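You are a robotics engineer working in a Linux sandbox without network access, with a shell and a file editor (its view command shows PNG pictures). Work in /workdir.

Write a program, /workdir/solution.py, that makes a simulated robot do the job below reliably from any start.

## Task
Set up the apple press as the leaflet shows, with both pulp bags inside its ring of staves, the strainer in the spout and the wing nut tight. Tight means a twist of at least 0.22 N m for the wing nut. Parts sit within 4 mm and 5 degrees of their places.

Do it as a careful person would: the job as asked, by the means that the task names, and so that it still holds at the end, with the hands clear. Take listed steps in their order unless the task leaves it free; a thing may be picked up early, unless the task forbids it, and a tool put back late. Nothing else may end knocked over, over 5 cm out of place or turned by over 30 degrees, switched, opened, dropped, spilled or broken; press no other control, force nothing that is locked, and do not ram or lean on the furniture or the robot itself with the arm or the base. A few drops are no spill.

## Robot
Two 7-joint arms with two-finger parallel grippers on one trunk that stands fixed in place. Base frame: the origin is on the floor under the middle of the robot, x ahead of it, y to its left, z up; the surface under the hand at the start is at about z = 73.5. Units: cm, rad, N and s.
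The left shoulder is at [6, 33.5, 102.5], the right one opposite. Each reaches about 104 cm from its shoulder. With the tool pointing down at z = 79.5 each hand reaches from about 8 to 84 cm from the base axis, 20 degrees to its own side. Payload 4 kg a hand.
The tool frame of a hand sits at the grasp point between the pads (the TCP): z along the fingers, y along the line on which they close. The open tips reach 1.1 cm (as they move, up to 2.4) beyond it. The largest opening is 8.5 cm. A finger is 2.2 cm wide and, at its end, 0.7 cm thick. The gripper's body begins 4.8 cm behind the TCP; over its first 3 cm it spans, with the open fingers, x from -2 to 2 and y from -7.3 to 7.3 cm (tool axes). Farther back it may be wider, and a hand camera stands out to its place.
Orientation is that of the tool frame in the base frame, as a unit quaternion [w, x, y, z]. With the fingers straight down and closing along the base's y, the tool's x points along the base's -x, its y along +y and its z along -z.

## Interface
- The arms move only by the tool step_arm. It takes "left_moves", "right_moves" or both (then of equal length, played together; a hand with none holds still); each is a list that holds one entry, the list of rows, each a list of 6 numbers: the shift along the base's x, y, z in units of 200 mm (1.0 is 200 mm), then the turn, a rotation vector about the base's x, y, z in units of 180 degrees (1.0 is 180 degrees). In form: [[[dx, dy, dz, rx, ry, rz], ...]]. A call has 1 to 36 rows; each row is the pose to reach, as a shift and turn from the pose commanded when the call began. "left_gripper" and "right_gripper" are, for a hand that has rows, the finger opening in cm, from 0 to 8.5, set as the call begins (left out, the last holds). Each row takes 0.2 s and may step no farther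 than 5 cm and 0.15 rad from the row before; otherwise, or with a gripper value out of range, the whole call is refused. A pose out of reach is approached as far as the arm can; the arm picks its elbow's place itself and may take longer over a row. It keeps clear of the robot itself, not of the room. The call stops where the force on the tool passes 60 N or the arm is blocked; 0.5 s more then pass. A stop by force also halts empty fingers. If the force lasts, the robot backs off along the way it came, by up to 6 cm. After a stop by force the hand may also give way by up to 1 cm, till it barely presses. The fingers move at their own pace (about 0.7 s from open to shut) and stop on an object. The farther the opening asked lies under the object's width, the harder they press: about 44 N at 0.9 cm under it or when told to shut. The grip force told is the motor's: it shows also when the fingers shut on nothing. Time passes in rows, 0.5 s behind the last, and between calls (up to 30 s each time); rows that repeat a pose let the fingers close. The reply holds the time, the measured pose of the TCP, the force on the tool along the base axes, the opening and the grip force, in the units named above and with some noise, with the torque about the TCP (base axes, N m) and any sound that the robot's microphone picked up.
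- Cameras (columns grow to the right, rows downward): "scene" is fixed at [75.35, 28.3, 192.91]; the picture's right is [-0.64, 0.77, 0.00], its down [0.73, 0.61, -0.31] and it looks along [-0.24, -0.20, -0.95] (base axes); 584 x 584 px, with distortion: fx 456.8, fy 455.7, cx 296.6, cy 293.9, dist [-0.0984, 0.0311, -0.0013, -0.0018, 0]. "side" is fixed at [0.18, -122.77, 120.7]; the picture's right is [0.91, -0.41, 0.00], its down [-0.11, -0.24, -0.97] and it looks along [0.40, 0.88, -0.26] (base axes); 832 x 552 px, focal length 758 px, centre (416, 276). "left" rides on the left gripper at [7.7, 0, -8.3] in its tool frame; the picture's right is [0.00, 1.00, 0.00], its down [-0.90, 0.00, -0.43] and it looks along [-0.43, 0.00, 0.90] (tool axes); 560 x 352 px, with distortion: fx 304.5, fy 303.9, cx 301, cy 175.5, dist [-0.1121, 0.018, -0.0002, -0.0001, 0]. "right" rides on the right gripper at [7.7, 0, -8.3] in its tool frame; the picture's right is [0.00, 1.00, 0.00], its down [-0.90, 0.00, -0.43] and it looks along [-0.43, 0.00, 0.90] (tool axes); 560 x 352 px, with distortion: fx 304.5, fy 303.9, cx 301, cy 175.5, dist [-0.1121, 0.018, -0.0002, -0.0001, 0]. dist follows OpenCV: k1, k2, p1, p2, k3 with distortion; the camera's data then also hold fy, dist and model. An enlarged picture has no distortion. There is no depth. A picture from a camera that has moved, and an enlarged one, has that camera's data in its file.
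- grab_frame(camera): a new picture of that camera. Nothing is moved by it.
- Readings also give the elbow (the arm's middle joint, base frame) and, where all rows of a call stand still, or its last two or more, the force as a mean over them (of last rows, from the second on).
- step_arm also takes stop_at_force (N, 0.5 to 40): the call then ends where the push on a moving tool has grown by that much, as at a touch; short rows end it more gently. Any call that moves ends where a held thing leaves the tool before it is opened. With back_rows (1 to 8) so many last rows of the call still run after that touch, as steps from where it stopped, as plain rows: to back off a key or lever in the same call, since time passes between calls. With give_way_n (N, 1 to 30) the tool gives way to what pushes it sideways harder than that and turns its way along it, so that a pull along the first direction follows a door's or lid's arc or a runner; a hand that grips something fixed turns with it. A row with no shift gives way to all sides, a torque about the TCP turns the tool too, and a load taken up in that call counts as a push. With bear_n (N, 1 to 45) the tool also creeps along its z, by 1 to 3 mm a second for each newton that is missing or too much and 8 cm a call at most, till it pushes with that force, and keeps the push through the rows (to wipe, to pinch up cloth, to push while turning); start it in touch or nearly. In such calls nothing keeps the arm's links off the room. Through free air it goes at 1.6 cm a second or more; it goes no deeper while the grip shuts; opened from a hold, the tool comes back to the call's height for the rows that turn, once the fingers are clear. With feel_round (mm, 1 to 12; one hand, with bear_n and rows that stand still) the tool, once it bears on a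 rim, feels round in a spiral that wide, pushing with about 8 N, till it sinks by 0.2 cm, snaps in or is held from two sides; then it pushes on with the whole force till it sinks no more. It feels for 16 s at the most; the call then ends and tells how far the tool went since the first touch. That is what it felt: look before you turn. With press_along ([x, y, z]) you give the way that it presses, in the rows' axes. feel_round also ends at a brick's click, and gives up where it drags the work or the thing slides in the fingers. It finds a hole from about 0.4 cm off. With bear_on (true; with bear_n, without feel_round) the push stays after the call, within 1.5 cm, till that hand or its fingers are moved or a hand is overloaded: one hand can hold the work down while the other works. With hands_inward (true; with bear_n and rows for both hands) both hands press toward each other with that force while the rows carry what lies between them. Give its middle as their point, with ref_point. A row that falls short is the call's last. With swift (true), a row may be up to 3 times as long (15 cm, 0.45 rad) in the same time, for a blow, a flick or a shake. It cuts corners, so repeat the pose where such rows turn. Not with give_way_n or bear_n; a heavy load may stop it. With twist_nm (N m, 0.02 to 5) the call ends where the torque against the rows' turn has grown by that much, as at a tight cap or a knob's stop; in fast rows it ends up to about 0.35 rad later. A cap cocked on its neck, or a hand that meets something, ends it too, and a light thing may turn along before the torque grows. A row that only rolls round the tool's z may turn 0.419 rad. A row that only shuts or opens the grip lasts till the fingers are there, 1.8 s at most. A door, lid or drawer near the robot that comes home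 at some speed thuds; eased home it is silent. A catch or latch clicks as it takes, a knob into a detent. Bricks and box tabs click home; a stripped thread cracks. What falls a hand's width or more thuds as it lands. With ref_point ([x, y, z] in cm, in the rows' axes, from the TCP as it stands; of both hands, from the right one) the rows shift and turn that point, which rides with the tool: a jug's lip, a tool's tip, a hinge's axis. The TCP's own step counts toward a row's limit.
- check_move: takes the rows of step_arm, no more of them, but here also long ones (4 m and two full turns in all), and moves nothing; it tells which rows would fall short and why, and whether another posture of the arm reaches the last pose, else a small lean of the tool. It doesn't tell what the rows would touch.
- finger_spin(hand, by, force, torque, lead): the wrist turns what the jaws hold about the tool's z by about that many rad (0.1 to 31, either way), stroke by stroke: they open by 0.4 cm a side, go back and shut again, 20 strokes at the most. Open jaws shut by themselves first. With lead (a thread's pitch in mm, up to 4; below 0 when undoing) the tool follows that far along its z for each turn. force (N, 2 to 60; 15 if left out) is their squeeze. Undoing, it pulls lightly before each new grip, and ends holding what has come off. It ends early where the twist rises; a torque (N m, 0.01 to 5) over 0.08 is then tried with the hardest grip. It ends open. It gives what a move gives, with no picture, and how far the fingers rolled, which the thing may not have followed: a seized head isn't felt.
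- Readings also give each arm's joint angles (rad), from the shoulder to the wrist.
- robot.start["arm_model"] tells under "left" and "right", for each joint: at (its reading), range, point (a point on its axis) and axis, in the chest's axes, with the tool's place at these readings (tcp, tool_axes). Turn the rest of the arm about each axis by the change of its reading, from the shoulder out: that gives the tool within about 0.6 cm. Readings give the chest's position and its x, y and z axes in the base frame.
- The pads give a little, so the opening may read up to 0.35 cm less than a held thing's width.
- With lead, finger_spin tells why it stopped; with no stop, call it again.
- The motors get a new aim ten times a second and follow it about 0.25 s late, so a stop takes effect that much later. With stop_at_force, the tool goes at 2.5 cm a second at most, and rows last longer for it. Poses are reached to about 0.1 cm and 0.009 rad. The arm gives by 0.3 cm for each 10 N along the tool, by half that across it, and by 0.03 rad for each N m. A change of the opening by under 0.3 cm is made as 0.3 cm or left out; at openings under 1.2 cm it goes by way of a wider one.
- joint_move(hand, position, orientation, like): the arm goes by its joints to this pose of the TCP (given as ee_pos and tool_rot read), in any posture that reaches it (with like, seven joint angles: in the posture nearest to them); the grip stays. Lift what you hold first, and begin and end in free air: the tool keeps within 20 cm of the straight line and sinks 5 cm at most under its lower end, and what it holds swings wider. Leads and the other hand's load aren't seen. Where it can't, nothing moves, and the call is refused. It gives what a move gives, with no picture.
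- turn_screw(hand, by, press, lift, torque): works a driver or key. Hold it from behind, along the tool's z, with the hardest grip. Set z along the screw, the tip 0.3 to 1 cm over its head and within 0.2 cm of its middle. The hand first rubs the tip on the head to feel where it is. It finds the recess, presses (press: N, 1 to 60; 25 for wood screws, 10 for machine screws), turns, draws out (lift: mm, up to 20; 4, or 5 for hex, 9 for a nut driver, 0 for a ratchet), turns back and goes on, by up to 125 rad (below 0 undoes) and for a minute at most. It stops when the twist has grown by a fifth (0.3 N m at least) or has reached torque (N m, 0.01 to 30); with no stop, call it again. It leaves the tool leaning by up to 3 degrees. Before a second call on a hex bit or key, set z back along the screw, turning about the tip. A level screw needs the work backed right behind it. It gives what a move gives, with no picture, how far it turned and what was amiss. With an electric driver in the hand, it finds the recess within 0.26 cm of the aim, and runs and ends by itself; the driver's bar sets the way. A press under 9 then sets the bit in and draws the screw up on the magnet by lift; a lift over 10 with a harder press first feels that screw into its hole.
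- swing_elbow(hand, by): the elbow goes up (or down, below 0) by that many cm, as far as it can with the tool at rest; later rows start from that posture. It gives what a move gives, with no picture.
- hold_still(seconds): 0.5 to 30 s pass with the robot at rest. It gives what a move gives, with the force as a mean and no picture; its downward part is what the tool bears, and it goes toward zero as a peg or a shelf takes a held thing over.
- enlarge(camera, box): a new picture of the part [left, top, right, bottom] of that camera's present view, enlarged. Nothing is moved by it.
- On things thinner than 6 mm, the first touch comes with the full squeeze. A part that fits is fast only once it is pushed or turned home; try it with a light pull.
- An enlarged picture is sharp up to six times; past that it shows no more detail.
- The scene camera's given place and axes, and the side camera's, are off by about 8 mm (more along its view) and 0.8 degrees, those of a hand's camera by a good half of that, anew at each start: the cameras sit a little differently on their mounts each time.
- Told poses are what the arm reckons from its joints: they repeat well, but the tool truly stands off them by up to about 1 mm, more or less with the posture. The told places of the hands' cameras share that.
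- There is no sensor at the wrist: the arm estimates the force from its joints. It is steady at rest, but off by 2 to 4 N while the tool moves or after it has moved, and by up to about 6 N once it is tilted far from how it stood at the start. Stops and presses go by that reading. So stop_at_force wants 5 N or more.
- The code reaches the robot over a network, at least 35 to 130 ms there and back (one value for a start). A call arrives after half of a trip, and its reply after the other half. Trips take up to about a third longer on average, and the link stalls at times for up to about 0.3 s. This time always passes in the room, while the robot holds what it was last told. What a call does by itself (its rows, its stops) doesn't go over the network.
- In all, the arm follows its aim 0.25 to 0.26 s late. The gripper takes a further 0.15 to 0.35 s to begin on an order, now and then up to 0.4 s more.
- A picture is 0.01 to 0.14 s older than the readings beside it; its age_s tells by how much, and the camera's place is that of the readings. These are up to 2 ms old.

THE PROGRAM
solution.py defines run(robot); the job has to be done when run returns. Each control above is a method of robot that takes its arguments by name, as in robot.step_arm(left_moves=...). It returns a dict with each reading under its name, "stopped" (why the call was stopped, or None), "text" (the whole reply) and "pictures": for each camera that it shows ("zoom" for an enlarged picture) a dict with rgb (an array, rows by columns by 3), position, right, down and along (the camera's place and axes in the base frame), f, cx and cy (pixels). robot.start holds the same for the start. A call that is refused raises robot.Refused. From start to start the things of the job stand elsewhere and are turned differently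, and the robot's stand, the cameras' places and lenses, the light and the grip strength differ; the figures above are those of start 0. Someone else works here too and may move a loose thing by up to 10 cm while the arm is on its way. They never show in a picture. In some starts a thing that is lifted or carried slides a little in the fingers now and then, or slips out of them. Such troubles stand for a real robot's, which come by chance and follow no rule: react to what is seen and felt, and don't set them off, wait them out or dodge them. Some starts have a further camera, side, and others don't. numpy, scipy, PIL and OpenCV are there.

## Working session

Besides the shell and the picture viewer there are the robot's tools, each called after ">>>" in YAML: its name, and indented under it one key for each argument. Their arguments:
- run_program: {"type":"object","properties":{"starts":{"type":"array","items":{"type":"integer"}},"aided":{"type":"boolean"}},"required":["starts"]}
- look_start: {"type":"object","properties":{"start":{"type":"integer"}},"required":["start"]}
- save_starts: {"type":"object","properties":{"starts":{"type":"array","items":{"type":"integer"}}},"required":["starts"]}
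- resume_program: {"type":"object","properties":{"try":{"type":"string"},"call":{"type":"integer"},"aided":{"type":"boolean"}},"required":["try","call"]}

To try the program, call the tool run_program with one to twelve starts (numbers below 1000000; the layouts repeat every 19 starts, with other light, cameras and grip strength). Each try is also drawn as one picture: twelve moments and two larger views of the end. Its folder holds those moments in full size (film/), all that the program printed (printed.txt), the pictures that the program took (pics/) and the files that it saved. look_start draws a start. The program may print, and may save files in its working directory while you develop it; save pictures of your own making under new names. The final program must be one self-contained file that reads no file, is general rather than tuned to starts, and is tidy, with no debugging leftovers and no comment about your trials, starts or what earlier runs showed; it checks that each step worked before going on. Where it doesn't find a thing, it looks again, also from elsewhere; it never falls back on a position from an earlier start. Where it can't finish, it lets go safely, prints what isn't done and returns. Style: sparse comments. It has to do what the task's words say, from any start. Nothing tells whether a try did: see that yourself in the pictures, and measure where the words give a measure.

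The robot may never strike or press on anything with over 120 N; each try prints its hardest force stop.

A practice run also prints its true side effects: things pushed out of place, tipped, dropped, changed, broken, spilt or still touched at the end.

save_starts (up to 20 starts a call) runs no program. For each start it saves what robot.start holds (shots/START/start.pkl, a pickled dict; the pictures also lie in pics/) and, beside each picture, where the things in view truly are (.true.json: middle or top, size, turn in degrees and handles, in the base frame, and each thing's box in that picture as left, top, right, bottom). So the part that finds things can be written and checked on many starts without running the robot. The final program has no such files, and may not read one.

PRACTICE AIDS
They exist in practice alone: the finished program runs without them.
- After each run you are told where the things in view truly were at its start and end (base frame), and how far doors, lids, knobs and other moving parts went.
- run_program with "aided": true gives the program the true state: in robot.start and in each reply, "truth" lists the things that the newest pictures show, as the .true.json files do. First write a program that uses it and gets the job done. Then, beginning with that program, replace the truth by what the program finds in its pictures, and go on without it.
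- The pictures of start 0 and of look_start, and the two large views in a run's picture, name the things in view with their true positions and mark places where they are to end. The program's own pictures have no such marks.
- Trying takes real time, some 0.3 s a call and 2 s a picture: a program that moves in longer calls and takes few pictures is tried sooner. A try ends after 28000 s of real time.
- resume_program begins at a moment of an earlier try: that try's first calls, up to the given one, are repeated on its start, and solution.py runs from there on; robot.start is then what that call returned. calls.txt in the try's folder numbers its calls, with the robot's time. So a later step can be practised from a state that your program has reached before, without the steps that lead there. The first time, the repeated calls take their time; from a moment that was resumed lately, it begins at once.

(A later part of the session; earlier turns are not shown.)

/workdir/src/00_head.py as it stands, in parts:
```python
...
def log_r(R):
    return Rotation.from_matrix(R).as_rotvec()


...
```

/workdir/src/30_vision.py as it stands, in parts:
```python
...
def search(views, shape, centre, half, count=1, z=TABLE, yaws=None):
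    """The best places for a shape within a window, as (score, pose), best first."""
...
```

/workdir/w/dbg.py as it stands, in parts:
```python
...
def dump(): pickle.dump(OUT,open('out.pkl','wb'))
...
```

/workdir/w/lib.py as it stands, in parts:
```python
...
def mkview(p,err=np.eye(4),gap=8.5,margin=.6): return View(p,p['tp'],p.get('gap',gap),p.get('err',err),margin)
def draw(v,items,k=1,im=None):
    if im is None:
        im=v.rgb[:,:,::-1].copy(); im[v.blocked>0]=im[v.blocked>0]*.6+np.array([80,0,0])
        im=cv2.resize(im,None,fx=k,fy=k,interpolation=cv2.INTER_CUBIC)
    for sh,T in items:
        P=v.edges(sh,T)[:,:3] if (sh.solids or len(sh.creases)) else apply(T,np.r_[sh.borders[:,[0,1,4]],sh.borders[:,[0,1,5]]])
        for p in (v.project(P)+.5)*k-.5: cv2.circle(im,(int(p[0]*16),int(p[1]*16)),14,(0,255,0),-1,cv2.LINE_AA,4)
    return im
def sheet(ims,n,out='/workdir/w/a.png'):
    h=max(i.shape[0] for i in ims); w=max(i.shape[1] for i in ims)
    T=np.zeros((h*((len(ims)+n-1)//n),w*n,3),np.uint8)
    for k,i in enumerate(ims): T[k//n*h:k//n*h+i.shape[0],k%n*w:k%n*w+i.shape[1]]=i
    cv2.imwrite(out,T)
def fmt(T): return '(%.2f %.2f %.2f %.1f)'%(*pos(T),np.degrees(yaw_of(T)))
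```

```bash
cd /workdir && cat src/30_vision.py w/lib.py w/dbg.py w/s2.py solution.py | head -700
```

```text
# ---------------------------------------------------------------- vision

ON_TABLE = np.eye(6)[[0, 1, 5]]


def ramp(x, low, high):
    return np.clip((x - low) / (high - low), 0, 1)


def finger_solids(gap, margin=0.0):
    """Finger and knuckle on both sides, in the tool frame."""
    tip, g, m = reach(gap), gap / 2, margin
    finger = [(x, y, z) for x in (-1.1 - m, 1.1 + m) for y in (g - m, g + 1.35 + m) for z in (tip + m, tip - 4)]
    knuckle = [(x, y, z) for x in (-1.5 - m, 1.5 + m) for y, z in
               ((g - m, tip - 3.5), (g + 3 + m, tip - 3.7 + m), (g + 4.2 + m, tip - 6.3), (min(g, 0.8) - m, -5))]
    return [np.array(s) * [1, side, 1] for s in (finger, knuckle) for side in (1, -1)]


class View:
    """A hand camera's picture without distortion, and where it was taken from."""

    def __init__(self, picture, tcp, gap, error, margin):
        rgb = np.ascontiguousarray(picture["rgb"])
        self.f, self.centre = picture["f"], np.array([picture["cx"], picture["cy"]])
        if picture.get("dist") is not None:
            K = np.array([[self.f, 0, picture["cx"]], [0, picture.get("fy", self.f), picture["cy"]], [0, 0, 1]])
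            straight = K.copy()
            straight[1, 1] = self.f
            rgb = cv2.undistort(rgb, K, np.array(picture["dist"], float), None, straight)
        self.rgb = rgb
        self.img = cv2.GaussianBlur(rgb.astype(np.float32), (0, 0), 0.7)
        u, _, vt = np.linalg.svd(np.array([picture["right"], picture["down"], picture["along"]], float).T)
        self.tool = pose(tcp, u @ vt @ MOUNT[:3, :3].T)
        self.correct(error)
        self.blocked = np.ones(rgb.shape[:2], np.uint8)
        self.blocked[3:-3, 3:-3] = 0
        self.cover([apply(self.tool, s) for s in finger_solids(gap, margin)])
        self.maps = {}

    def correct(self, error):
        T = self.tool @ MOUNT @ error
        self.C, self.R = pos(T), T[:3, :3]

    def project(self, P):
        q = (P - self.C) @ self.R
        return q[..., :2] / np.maximum(q[..., 2:], 0.5) * self.f + self.centre

    def look_up(self, image, P):
        uv = np.rint(self.project(P)).astype(int)
        h, w = image.shape[:2]
        return image[np.clip(uv[..., 1], 0, h - 1), np.clip(uv[..., 0], 0, w - 1)]

    def sees(self, P):
        return self.look_up(self.blocked, P) == 0

    def cover(self, solids, mask=None):
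        for solid in solids:
            hull = cv2.convexHull(np.clip(self.project(solid), -9000, 9000).astype(np.int32))
            cv2.fillConvexPoly(self.blocked if mask is None else mask, hull, 1)

    def colour(self, name):
        """Colour classes from 0 to 1, judged against the table's grey."""
        if not self.maps:
            r, g, b = np.log(self.img + 6).transpose(2, 0, 1)
            grey = (r - b < 0.12) & (g > np.log(50)) & (g < np.log(215)) & (g - r < 0.25) & (self.blocked == 0)
            warm0, red0, light0 = [np.median(c[grey]) if grey.sum() > 200 else np.median(c) for c in (r - b, r - g, g)]
            warm = ramp(r - b - warm0 + 0.15 * ramp(g - light0, 0.2, 0.5) * (g - b - (warm0 - red0) > 0.06), 0.1, 0.22)
            self.maps = dict(warm=warm, red=ramp(r - g - red0, 0.4, 0.6), dark=-g,
                             yellow=ramp(2 * g - r - b, 0.25, 0.5), paper=ramp(np.maximum(r, g) - light0, 0.2, 0.4))
        return self.maps[name]

    def edges(self, shape, T):
        """The shape's edges that this picture should show: points, directions and shades."""
        solids = [apply(T, s) for s in shape.solids]
        E = shape.creases
        out = [np.c_[apply(T, E[:, :3]), E[:, 3:6] @ T[:3, :3].T, E[:, 6]]]
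        for solid in solids:
            uv = self.project(solid).astype(np.float32)
            hull = cv2.convexHull(uv, returnPoints=False)[:, 0]
            P, D = along(solid[hull], 6.0, measure=uv[hull])
            others = np.zeros_like(self.blocked)
            depth = norm(solid.mean(0) - self.C)
            self.cover([s for s in solids if s is not solid and norm(s.mean(0) - self.C) < depth + 0.5], others)
            out.append(np.c_[P, D, np.zeros(len(P))][self.look_up(others, P) == 0])
        E = np.vstack(out)
        return E[self.sees(E[:, :3])]

    def match(self, E, span):
        """For each edge point: the way across it, and how far that way the picture's edge lies."""
        P, D = E[:, :3], E[:, 3:6]
        across = np.cross(D, self.C - P)
        across /= np.linalg.norm(across, axis=1)[:, None] + 1e-9
        pixel = (P - self.C) @ self.R[:, 2] / self.f
        width = max(1.5, span / np.median(pixel))
        k = np.arange(-np.ceil(width) - 1, np.ceil(width) + 1.1, 0.5)
        profile = 0
        for j in (-1, 0, 1):
            Q = P[:, None] + pixel[:, None, None] * (across[:, None] * k[:, None] + j * D[:, None])
            uv = self.project(Q).astype(np.float32)
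            profile = profile + cv2.remap(self.img, uv, None, cv2.INTER_LINEAR, borderMode=cv2.BORDER_REPLICATE) / 3
        slope = profile[:, 2:] - profile[:, :-2]
        k = k[1:-1]
        strength = np.linalg.norm(slope, axis=2) * (E[:, 6:] * slope.sum(2) <= 0)
        mid = strength[:, 1:-1]
        merit = np.sqrt(mid) * (mid >= strength[:, 2:]) * (mid > strength[:, :-2]) * np.exp(-0.5 * (k[1:-1] / width) ** 2)
        i, j = np.arange(len(P)), merit.argmax(1) + 1
        a, b, c = strength[i, j - 1], strength[i, j], strength[i, j + 1]
        offset = (k[j] + 0.25 * (a - c) / np.minimum(a - 2 * b + c, -1e-6)) * pixel
        return across, offset, (merit.max(1) > 0) & (b > 5)


def fit(views, shape, T, spans=(0.3, 0.2, 0.15, 0.1, 0.07, 0.07), freedom=ON_TABLE, about=None, arm=None):
    """Moves T along the given twists till the shape's edges lie on the pictures' edges.

    With arm, that hand's camera error is fitted too. Returns the pose and the share of edge points that agree."""
    share = 0.0
    for span in spans:
        pivot = pos(T) if about is None else about
        rows, offsets, total = [], [], 0
        for view in views:
            E = view.edges(shape, T)
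            if not len(E):
                continue
            m, offset, found = view.match(E, span)
            J = np.c_[m, np.cross(E[:, :3] - pivot, m)] @ freedom.T
            if arm:
                J = np.c_[J, -m @ view.R, -np.cross(E[:, :3] - view.C, m) @ view.R]
            rows.append(J[found])
            offsets.append(offset[found])
            total += len(E)
        if total < 12:
            return T, 0.0
        J, e = np.vstack(rows), np.concatenate(offsets)
        x = np.zeros(J.shape[1])
        for _ in range(8):
            w = 1 / (1 + ((e - J @ x) / (0.35 * span)) ** 2) ** 2
            x = np.linalg.solve(J.T @ (J * w[:, None]) + 0.02 * np.eye(len(x)), J.T @ (w * e))
        share = np.sum(abs(e - J @ x) < 0.6 * span) / total
        twist = x[:len(freedom)] @ freedom
        T = shifted(turned(T, twist[3:], pivot), twist[:3])
        if arm:
            arm.cam_error = arm.cam_error @ pose(x[-6:-3], rot_v(x[-3:]))
            for view in views:
                view.correct(arm.cam_error)
    return T, share


def template_scores(views, shape, places, yaw, z, margin):
    """How well the shape's border parts its colour from the surroundings, for each place."""
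    B, R = shape.borders, rot_z(yaw)[:2, :2]
    xy, normal = places[:, None] + B[:, :2] @ R.T, B[:, 2:4] @ R.T
    hits, seen = np.zeros(xy.shape[:2]), np.zeros(xy.shape[:2])
    for view in views:
        height = z + np.where(((view.C[:2] - xy) * normal).sum(2) > 0, B[:, 4], B[:, 5])
        inner, outer = np.dstack([xy - margin * normal, height]), np.dstack([xy + 1.3 * margin * normal, height])
        valid = view.sees(inner) & view.sees(outer)
        a = view.look_up(view.colour(shape.colour), inner)
        if shape.colour == "dark":
            hit = ramp(a - view.look_up(view.colour("dark"), outer), 0.03, 0.2)
        else:
            hit = a * (1 - view.look_up(view.colour(shape.colour), outer))
        hits += hit * valid
        seen += valid
    return (hits / np.maximum(seen, 1)).sum(1) / np.maximum((seen > 0).sum(1), 0.7 * len(B))


def grid(centre, half, step):
    half = np.broadcast_to(half, 2)
    return np.array(list(itertools.product(*[c + np.arange(-h, h + 1e-6, step) for c, h in zip(centre[:2], half)])))


def search(views, shape, centre, half, count=1, z=TABLE, yaws=None):
    """The best places for a shape within a window, as (score, pose), best first."""
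    places = grid(centre, half, 0.8)
    all_yaws = np.arange(0, shape.period, rad(10)) if shape.period else [0.0]
    found = []
    for yaw in yaws if yaws is not None else [0.0] if shape.roundish else all_yaws:
        near = places
        if len(shape.core):
            core = np.dstack([places[:, None] + shape.core @ rot_z(yaw)[:2, :2].T,
                              np.full((len(places), len(shape.core)), z + shape.borders[:, 5].mean())])
            seen = np.array([v.sees(core) for v in views])
            hits = np.array([v.look_up(v.colour(shape.colour), core) for v in views]) * seen
            near = places[hits.sum((0, 2)) > 0.7 * seen.sum((0, 2)) + 0.3]
        if len(near):
            scores = template_scores(views, shape, near, yaw, z, 0.55)
            found += [(scores[i], near[i], yaw) for i in np.argsort(-scores)[:40]]
    peaks = []
    for _, xy, yaw in sorted(found, key=lambda f: -f[0]):
        if len(peaks) < count + 2 and all(norm(xy - other) > 1.3 * shape.radius for other, _ in peaks):
            peaks.append((xy, yaw))
    out = []
    for xy, yaw in peaks:
        for half_window, step, turn, margin in ((0.8, 0.27, rad(4), 0.35), (0.24, 0.12, rad(1.5), 0.22)):
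            near = grid(xy, half_window, step)
            tries = yaw + turn * np.arange(-2, 3) if shape.period else [0.0]
            if shape.roundish and margin > 0.3:
                tries = np.arange(0, shape.period, rad(4))
            scores = np.array([template_scores(views, shape, near, a, z, margin) for a in tries])
            best = scores >= scores.max() - 0.005
            i, j = np.nonzero(best)
            xy, yaw = near[j].mean(0), tries[i[0]] + wrap(np.take(tries, i) - tries[i[0]], shape.period or 1).mean()
        out.append((float(template_scores(views, shape, xy[None], yaw, z, 0.5)[0]), flat(*xy, z, yaw)))
    return sorted(out, key=lambda f: -f[0])

import glob,pickle,time
for _f in sorted(glob.glob('/workdir/src/*.py')): exec(compile(open(_f).read(),_f,'exec'))
np.set_printoptions(precision=3,suppress=True,linewidth=170)
def mkview(p,err=np.eye(4),gap=8.5,margin=.6): return View(p,p['tp'],p.get('gap',gap),p.get('err',err),margin)
def draw(v,items,k=1,im=None):
    if im is None:
        im=v.rgb[:,:,::-1].copy(); im[v.blocked>0]=im[v.blocked>0]*.6+np.array([80,0,0])
        im=cv2.resize(im,None,fx=k,fy=k,interpolation=cv2.INTER_CUBIC)
    for sh,T in items:
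        P=v.edges(sh,T)[:,:3] if (sh.solids or len(sh.creases)) else apply(T,np.r_[sh.borders[:,[0,1,4]],sh.borders[:,[0,1,5]]])
        for p in (v.project(P)+.5)*k-.5: cv2.circle(im,(int(p[0]*16),int(p[1]*16)),14,(0,255,0),-1,cv2.LINE_AA,4)
    return im
def sheet(ims,n,out='/workdir/w/a.png'):
    h=max(i.shape[0] for i in ims); w=max(i.shape[1] for i in ims)
    T=np.zeros((h*((len(ims)+n-1)//n),w*n,3),np.uint8)
    for k,i in enumerate(ims): T[k//n*h:k//n*h+i.shape[0],k%n*w:k%n*w+i.shape[1]]=i
    cv2.imwrite(out,T)
def fmt(T): return '(%.2f %.2f %.2f %.1f)'%(*pos(T),np.degrees(yaw_of(T)))

import pickle
np.set_printoptions(precision=3,suppress=True,linewidth=150)
OUT={}
def snap(arm,name,k=2.,cx=301,cy=175):
    p=arm.robot.enlarge(camera=arm.side,box=[cx-280/k,cy-176/k,cx+280/k,cy+176/k])['pictures']['zoom']
    p['tp']=arm.p; p['tR']=arm.R; p['side']=arm.side; OUT[name]=p; cv2.imwrite(name+'.png',p['rgb'][:,:,::-1])
def side(robot,name,P,half=8,cam='side'):
    c=SIDE.get(cam) or robot.start['pictures'].get(cam) or robot.grab_frame(camera=cam)['pictures'][cam]; SIDE[cam]=c
    d=np.array(P)-c['position']; z=d@c['along']; u=c['cx']+c['f']*(d@c['right'])/z; v=c['cy']+c['f']*(d@c['down'])/z; h=half*c['f']/z
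    H,W=c['rgb'].shape[:2]; w=h*W/H
    u=np.clip(u,w,W-w); v=np.clip(v,h,H-h)
    p=robot.enlarge(camera=cam,box=[float(u-w),float(v-h),float(u+w),float(v+h)])['pictures']['zoom']; OUT[name]=p; cv2.imwrite(name+'.png',p['rgb'][:,:,::-1])
SIDE={}
def dump(): pickle.dump(OUT,open('out.pkl','wb'))
def st(a,tag=''):
    extra=[l for l in a.text.split('\n') if not any(l.startswith(k) for k in('left_','right_','chest','time_s','left joints','right joints'))]
    print(tag,a.text.split('\n')[0][8:],a.p,'gap',a.gap,'F',a.force,'T',a.torque,a.stopped or '',extra or '')
from lib import *
import sys
for f in sorted(glob.glob('../runs/006_*/out.pkl')):
    o=pickle.load(open(f,'rb')); V=[mkview(p) for p in o.values()]
    print(f[-12:-8],end=' ')
    for sh,n in ((PAN,1),(RACK,2),(PLATE,1),(BAG,2),(TRAY,1),(HOOP,1),(BLOCK,1),(LYING_NUT,1),(JUG,1)):
        t=time.time(); r=search(V,sh,(55 if sh is not JUG else 70,12),(37,68),n)
        print(sh.name[:4],'/'.join('%d'%(100*s) for s,T in r[:n+1]),' '.join('(%d %d %d)'%(T[0,3],T[1,3],np.degrees(yaw_of(T))) for s,T in r[:n]),end=' ')
        if f.endswith('19/out.pkl'): print('%.1fs'%(time.time()-t),end=' ')
    print()
"""Sets up the apple press: strainer, bags, staves, hoop, plate, block, washer, wing nut."""
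import cv2
import numpy as np
from scipy.spatial.transform import Rotation

PI = np.pi
rad = np.radians
UP = np.array([0.0, 0.0, 1.0])
TABLE = 73.5


class Trouble(Exception):
    """A step did not work out; the job may try it again."""


def rot_z(a):
    c, s = np.cos(a), np.sin(a)
    return np.array([[c, -s, 0], [s, c, 0], [0, 0, 1.0]])


def rot_y(a):
    c, s = np.cos(a), np.sin(a)
    return np.array([[c, 0, s], [0, 1.0, 0], [-s, 0, c]])


def rot_v(v):
    return cv2.Rodrigues(np.asarray(v, float))[0]


def log_r(R):
    return Rotation.from_matrix(R).as_rotvec()


def wrap(a, period=2 * PI):
    return (a + period / 2) % period - period / 2


def norm(v):
    return float(np.linalg.norm(v))


def at_z(p, z):
    return np.array([p[0], p[1], z], float)


def heading(a):
    return np.array([np.cos(a), np.sin(a), 0.0])


def hand_rot(yaw, pitch=0.0):
    """Fingers down, camera behind the heading yaw; pitch swings the fingers under the camera."""
    return rot_z(yaw) @ rot_y(pitch) @ np.diag([-1.0, 1.0, -1.0])


# ---------------------------------------------------------------- arms

MOUNT_P = np.array([7.7, 0.0, -8.3])
MOUNT_R = rot_y(-np.arcsin(0.43)) @ rot_z(PI / 2)


def reach(gap):
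    """How far the finger tips stand beyond the TCP at this opening."""
    return 2.42 - 5.7 * (1 - np.sqrt(1 - ((gap / 2 - 0.6) / 5.7) ** 2))


class Arm:
    def __init__(self, robot, side):
        self.robot, self.side = robot, side
        self.mirror = np.diag([1.0, 1.0 if side == "left" else -1.0, 1.0])
        model = robot.start["arm_model"][side]
        points = np.array(model["point"])
        self.shoulder = points[1] + robot.start["chest position"]
        self.upper, self.fore = norm(points[3] - points[1]), norm(points[5] - points[3])
        self.hand = norm(points[5] - model["tcp"])
        self.low, self.high = np.array(model["range"]).T
        self.cam_error = np.zeros(6)
        self.read(robot.start)

    def read(self, reply):
        s = self.side
        w, x, y, z = reply[s + "_tool_rot"]
        self.R = Rotation.from_quat([x, y, z, w]).as_matrix()
        self.p = np.array(reply[s + "_ee_pos"], float)
        self.q = np.array(reply[s + "_joint angles"], float)
        self.force = np.array(reply[s + "_force"], float)
        self.torque = np.array(reply[s + "_torque"], float)
        self.gap = reply[s + "_finger_gap"]
        self.stopped, self.text = reply["stopped"], reply["text"]

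    def forward(self, q):
        """Elbow, TCP and tool axes at these joint angles."""
        R = rot_z(-q[0]) @ rot_y(q[1])
        elbow = self.upper * R[:, 2]
        R = R @ rot_z(q[2]) @ rot_y(q[3])
        wrist = elbow + self.fore * R[:, 2]
        R = R @ rot_z(q[4]) @ rot_y(q[5]) @ rot_z(q[6] + PI)
        M = self.mirror
        return self.shoulder + M @ elbow, self.shoulder + M @ (wrist + self.hand * R[:, 2]), M @ R @ M

    def solve(self, p, R, swivels=(0.3, 0.0, 0.6, -0.3, 0.9)):
        """Joint angles with the elbow up and a cost that grows near the limits, or (None, inf)."""
        M = self.mirror
        w = M @ (p - self.hand * R[:, 2] - self.shoulder)
        d, a, b = norm(w), self.upper, self.fore
        if not 26.0 < d < a + b - 0.35:
            return None, np.inf
        u = w / d
        up = UP - u[2] * u
        up /= norm(up)
        along = (a * a - b * b + d * d) / (2 * d)
        best = None, np.inf
        for swivel in swivels:
            e = along * u + np.sqrt(a * a - along ** 2) * (np.cos(swivel) * up + np.sin(swivel) * np.cross(up, u))
            q1, q2 = -np.arctan2(e[1], e[0]), np.arccos(e[2] / a)
            F = rot_z(-q1) @ rot_y(q2)
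            f = F.T @ (w - e) / b
            q3, q4 = np.arctan2(f[1], f[0]), np.arccos(np.clip(f[2], -1, 1))
            W = (F @ rot_z(q3) @ rot_y(q4)).T @ M @ R @ M
            q5, q6 = np.arctan2(W[1, 2], W[0, 2]), np.arccos(np.clip(W[2, 2], -1, 1))
            q = np.array([q1, q2, q3, q4, q5, q6, wrap(np.arctan2(W[2, 1], -W[2, 0]) - PI)])
            room = np.minimum(q - self.low, self.high - q)
            if room.min() < 0.06:
                continue
            tight = np.maximum(0, 1 - np.r_[room, q2, q6, q4 - 0.15] / 0.4)
            cost = 2 * (tight ** 2).sum() + 0.5 * (swivel - 0.3) ** 2 + 0.3 * max(0, abs(q5) - 1.2) ** 2
            if cost < best[1]:
                best = q, cost
            if cost < 0.05:
                break
        return best

    def joint_to(self, p, R, q):
        x, y, z, w = Rotation.from_matrix(R).as_quat()
        self.read(self.robot.joint_move(hand=self.side, position=[float(v) for v in p],
                                        orientation=[float(v) for v in (w, x, y, z)], like=[float(v) for v in q]))

    def play(self, poses, grip=None, **options):
        """One call through these TCP poses."""
        rows = [[float(v) for v in np.r_[(p - self.p) / 20, log_r(R @ self.R.T) / PI]] for p, R in poses]
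        options[self.side + "_moves"] = [rows]
        if grip is not None:
            options[self.side + "_gripper"] = float(np.clip(grip, 0, 8.5))
        self.read(self.robot.step_arm(**options))

    def line(self, p, R=None, step=3.0, hold=1, **options):
        R = self.R if R is None else R
        shift, turn = p - self.p, log_r(R @ self.R.T)
        n = int(np.clip(np.ceil(max(norm(shift) / step, norm(turn) / 0.12)), 1, 36 - hold))
        parts = [k / n for k in range(1, n + 1)] + [1] * hold
        self.play([(self.p + t * shift, rot_v(t * turn) @ self.R) for t in parts], **options)

    def settle(self, p, R, tolerance=0.025):
        for _ in range(4):
            if norm(p - self.p) < tolerance and norm(log_r(R @ self.R.T)) < 0.004:
                return
            self.line(p, R)

    def jaws(self, opening):
        self.play([(self.p, self.R)] * 2, grip=opening)


import pickle
np.set_printoptions(precision=3,suppress=True,linewidth=150)
OUT={}
def snap(arm,name,k=2.,cx=301,cy=175):
    p=arm.robot.enlarge(camera=arm.side,box=[cx-280/k,cy-176/k,cx+280/k,cy+176/k])['pictures']['zoom']
    p['tp']=arm.p; p['tR']=arm.R; p['side']=arm.side; OUT[name]=p; cv2.imwrite(name+'.png',p['rgb'][:,:,::-1])
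def side(robot,name,P,half=8,cam='side'):
    c=SIDE.get(cam) or robot.start['pictures'].get(cam) or robot.grab_frame(camera=cam)['pictures'][cam]; SIDE[cam]=c
    d=np.array(P)-c['position']; z=d@c['along']; u=c['cx']+c['f']*(d@c['right'])/z; v=c['cy']+c['f']*(d@c['down'])/z; h=half*c['f']/z
    H,W=c['rgb'].shape[:2]; w=h*W/H
    u=np.clip(u,w,W-w); v=np.clip(v,h,H-h)
    p=robot.enlarge(camera=cam,box=[float(u-w),float(v-h),float(u+w),float(v+h)])['pictures']['zoom']; OUT[name]=p; cv2.imwrite(name+'.png',p['rgb'][:,:,::-1])
SIDE={}
def dump(): pickle.dump(OUT,open('out.pkl','wb'))
def st(a,tag=''):
    extra=[l for l in a.text.split('\n') if not any(l.startswith(k) for k in('left_','right_','chest','time_s','left joints','right joints'))]
    print(tag,a.text.split('\n')[0][8:],a.p,'gap',a.gap,'F',a.force,'T',a.torque,a.stopped or '',extra or '')
def run(robot):
    L,R=Arm(robot,'left'),Arm(robot,'right')
    Rm=hand_rot(PI,np.arcsin(.43))
    def go(a,c):
        p=np.array(c,float)-Rm@MOUNT_P; q,cost=a.solve(p,Rm); a.joint_to(p,Rm,q)
    def shot(a,n):
        p=robot.grab_frame(camera=a.side)['pictures'][a.side]; p['tp']=a.p; p['side']=a.side; OUT[n]=p
    go(R,(42,-28,120)); go(L,(42,16,120)); shot(R,'r0'); shot(L,'l0')
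    go(R,(64,-28,120)); go(L,(64,16,120)); shot(R,'r1'); shot(L,'l1')
    go(L,(64,52,120)); shot(L,'l2'); go(L,(42,52,120)); shot(L,'l3')
    dump()
```

View /workdir/start0/pics/000_side.png

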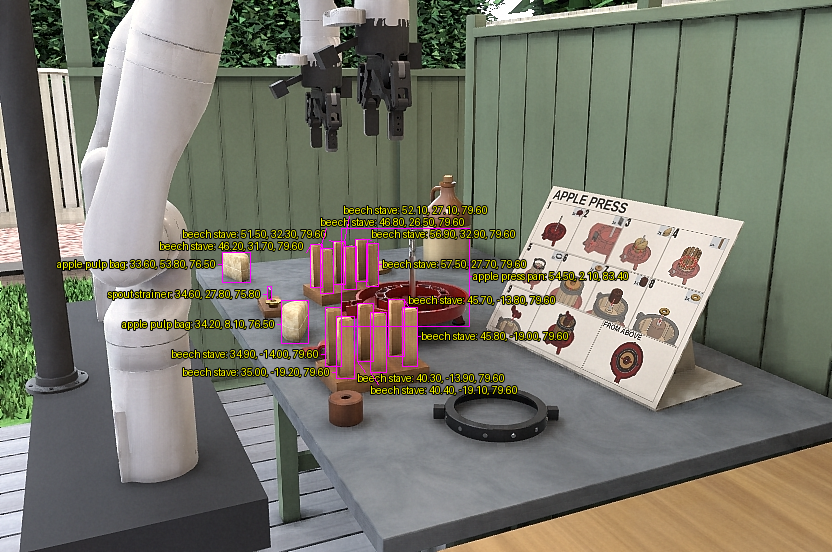

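```bash
cd /workdir/w && cat > t1.py <<'E'
from lib import *
import sys
o=pickle.load(open('../runs/006_start%s/out.pkl'%sys.argv[1],'rb'))
sheet([mkview(o[k]).rgb[:,:,::-1] for k in ('r0','l0','l3','r1','l1','l2')],3)
E
python t1.py 21; ls ../runs/004_start0; python -c "
import pickle
o=pickle.load(open('../runs/004_start0/out.pkl','rb')); print(list(o))"
```

```text
bag0.png
bag1.png
bag2.png
block0.png
block1.png
calls.txt
film
film.png
hoop0.png
hoop1.png
hoop2.png
nut0.png
nut1.png
nut2.png
nut3.png
out.pkl
pan0.png
pan1.png
pan2.png
pan3.png
pan4.png
pan5.png
pan6.png
pan7.png
panz0.png
panz1.png
panz2.png
panz3.png
panz4.png
panz5.png
panz6.png
panz7.png
pics
plate0.png
plate1.png
printed.txt
rack0.png
rack1.png
rack2.png
rpan0.png
rpan1.png
rpan2.png
rpanz0.png
rpanz1.png
rpanz2.png
solution.py
spout0.png
spout1.png
spout2.png
tray0.png
tray1.png
tray2.png
['pan0', 'panz0', 'pan1', 'panz1', 'pan2', 'panz2', 'pan3', 'panz3', 'pan4', 'panz4', 'pan5', 'panz5', 'pan6', 'panz6', 'pan7', 'panz7', 'spout0', 'spout1', 'spout2', 'tray0', 'tray1', 'tray2', 'rack0', 'rack1', 'rack2', 'plate0', 'plate1', 'bag0', 'bag1', 'bag2', 'hoop0', 'hoop1', 'hoop2', 'block0', 'block1', 'nut0', 'nut1', 'nut2', 'nut3', 'rpan0', 'rpanz0', 'rpan1', 'rpanz1', 'rpan2', 'rpanz2']
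```

View /workdir/w/a.png

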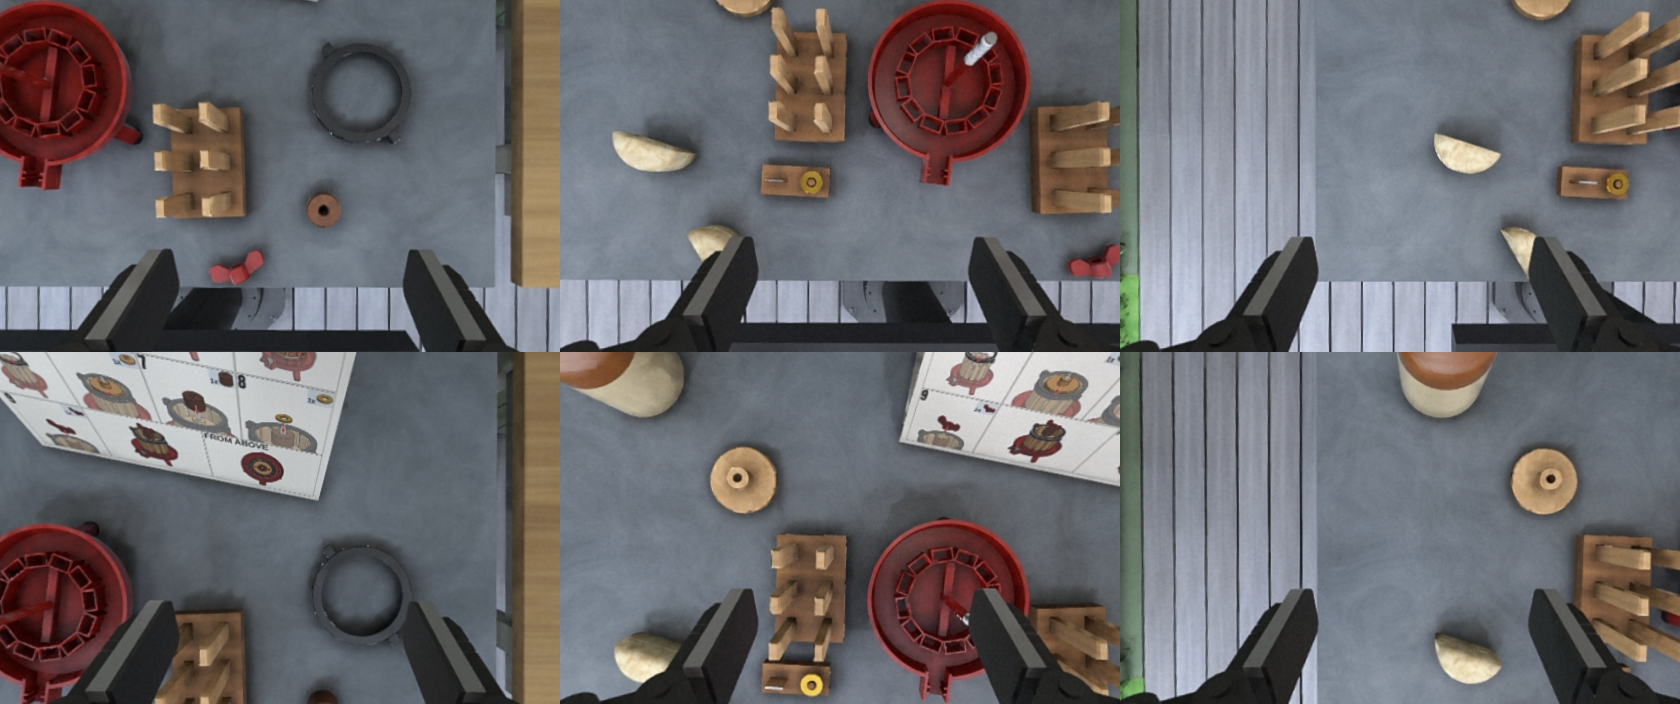

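```bash
cd /workdir/w && cat > t2.py <<'E'
from lib import *
o=pickle.load(open('../runs/004_start0/out.pkl','rb'))
class A: cam_error=np.eye(4)
a=A()
V=[mkview(o[k]) for k in ('pan0','pan2','pan4','pan6','panz0','panz2','panz4','panz6')]
t=time.time()
s,T=search(V[:4],PAN,(55,2),5)[0]; print(s,fmt(T),time.time()-t)
T,sh=fit(V,PAN,T,(.7,.5,.4,.3,.2,.15,.1,.07,.07),arm=a); print(fmt(T),sh,pos(a.cam_error),np.degrees(log_r(a.cam_error[:3,:3])),time.time()-t)
pickle.dump((a.cam_error,T),open('cal0.pkl','wb'))
ims=[]
for nm,shp,c in (('rack',RACK,None),('tray',TRAY,None),('plate',PLATE,None),('bag',BAG,None),('hoop',HOOP,None),('block',BLOCK,None),('nut',LYING_NUT,None)):
    V=[mkview(o[k],a.cam_error) for k in o if k.startswith(nm)]
    v=V[0]; c=v.C+v.R[:,2]*(75-v.C[2])/v.R[2,2]
    r=search(V,shp,c,5)
    s,T=r[0]; T2,sh=fit(V,shp,T); print(nm,s,fmt(T),fmt(T2),sh)
    ims+=[draw(v,[(shp,T2)]) for v in V[:3]]+[ims[0]*0]*(3-len(V[:3])) if ims else [draw(v,[(shp,T2)]) for v in V[:3]]
sheet(ims[:12],3); sheet(ims[12:],3,'b.png')
E
python t2.py
```

```text
0.6966262669176668 (55.99 1.84 73.50 180.0) 0.3423309326171875
(55.75 2.14 73.50 179.6) 0.9705087245023347 [ 0.226  0.372 -0.054] [-0.188 -0.508  0.041] 0.8025937080383301
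rack 0.8809523809523809 (51.80 29.69 73.50 6.0) (51.81 29.77 73.50 6.3) 0.4495114006514658
tray 1.0 (34.53 25.30 73.50 85.5) (34.39 25.27 73.50 84.8) 0.9177718832891246
plate 1.0 (65.09 47.70 73.50 0.0) (65.06 47.71 73.50 -1.0) 0.9164785553047404
bag 1.0 (30.99 53.04 73.50 15.0) (30.94 53.06 73.50 15.8) 0.7138263665594855
hoop 0.6469388285842844 (51.22 -37.71 73.50 151.8) (51.25 -37.79 73.50 151.5) 0.19421487603305784Traceback (most recent call last):
  File "/workdir/w/t2.py", line 15, in <module>
    s,T=r[0]; T2,sh=fit(V,shp,T); print(nm,s,fmt(T),fmt(T2),sh)
        ~^^^
IndexError: list index out of range
```

View /workdir/w/a.png

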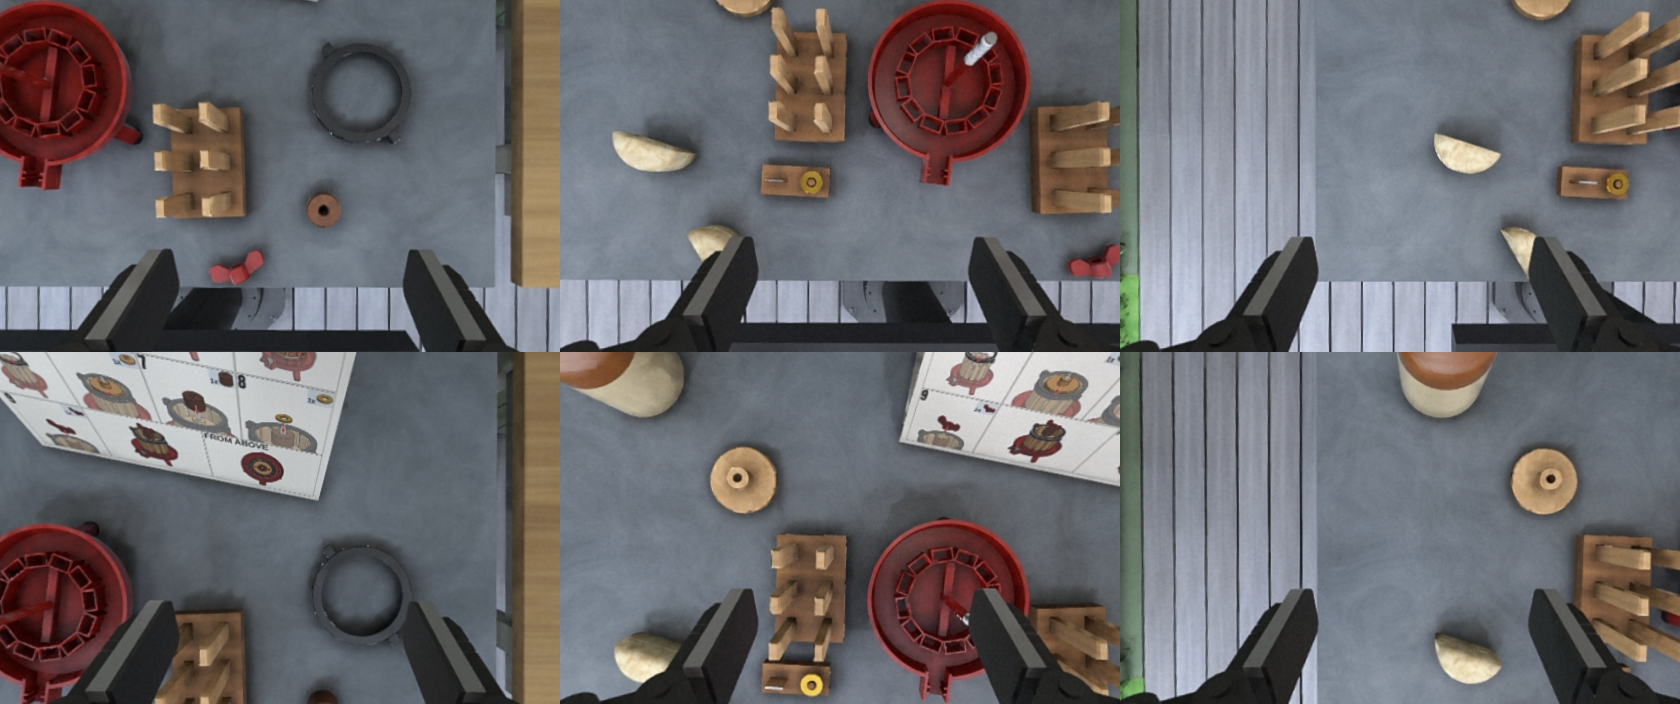

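View /workdir/w/b.png

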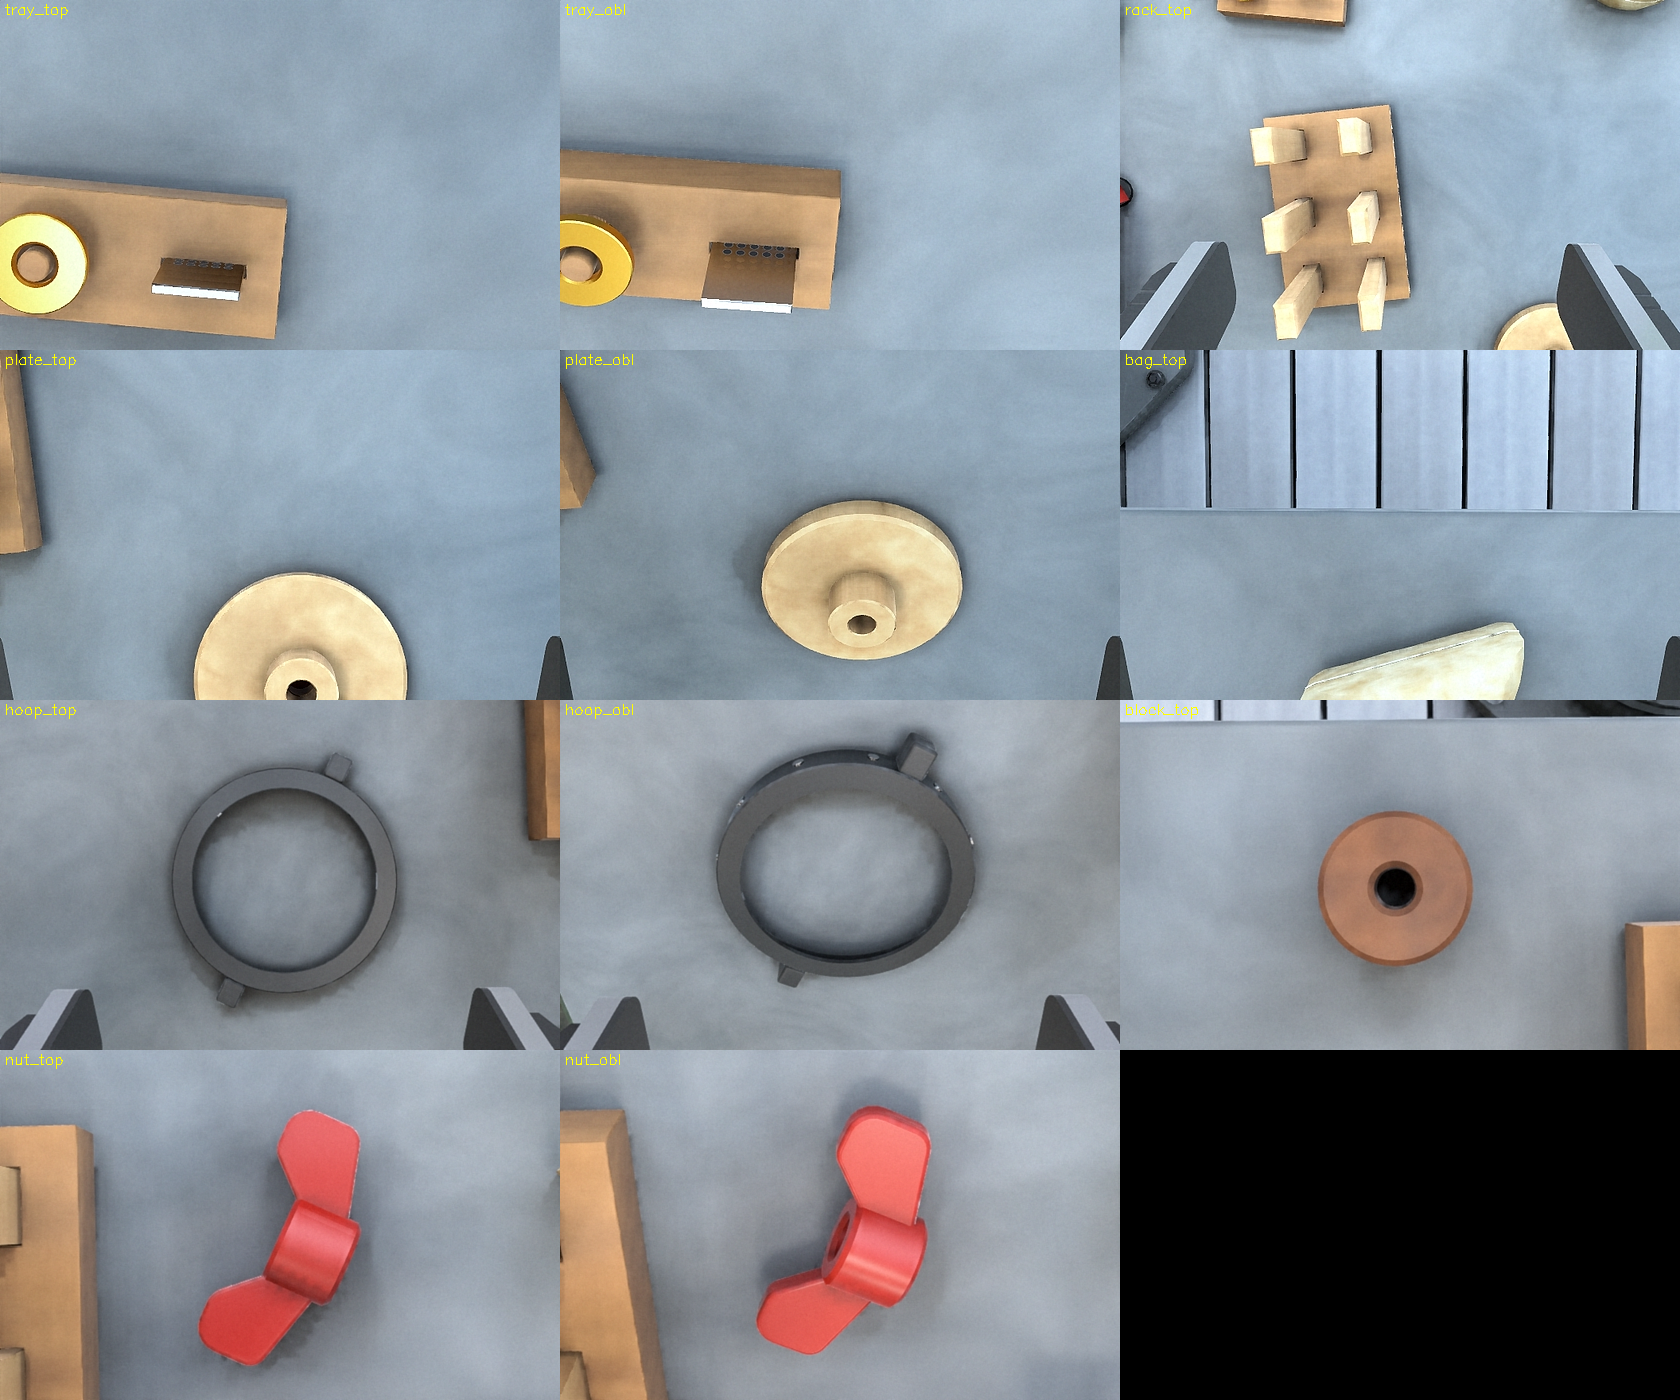

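```bash
cd /workdir/w && sed -i "s/,('block',BLOCK,None)//; s/    s,T=r\[0\]; T2/    if not r: print(nm,'none'); continue\n    s,T=r[0]; T2/; s/r=search(V,shp,c,5)/r=search(V,shp,c,9)/" t2.py && sed -i "s/sheet(ims\[:12\],3); sheet(ims\[12:\],3,'b.png')/sheet(ims[:6]+ims[9:],3)/" t2.py && python t2.py
```

```text
0.6966262669176668 (55.99 1.84 73.50 180.0) 0.1914834976196289
(55.75 2.14 73.50 179.6) 0.9705087245023347 [ 0.226  0.372 -0.054] [-0.188 -0.508  0.041] 0.5351998805999756
rack 0.8809523809523809 (51.80 29.69 73.50 6.0) (51.81 29.77 73.50 6.3) 0.4495114006514658
tray 1.0 (34.53 25.30 73.50 85.5) (34.39 25.27 73.50 84.8) 0.9177718832891246
plate 1.0 (65.09 47.70 73.50 0.0) (65.06 47.71 73.50 -1.0) 0.9164785553047404
bag 1.0 (30.99 53.04 73.50 15.0) (30.94 53.06 73.50 15.8) 0.7138263665594855
hoop 0.6469388285842844 (51.22 -37.71 73.50 151.8) (51.25 -37.79 73.50 151.5) 0.19421487603305784
nut 0.6730030360512245 (35.48 -5.31 73.50 157.8) (35.29 -5.33 73.50 156.4) 0.32
```

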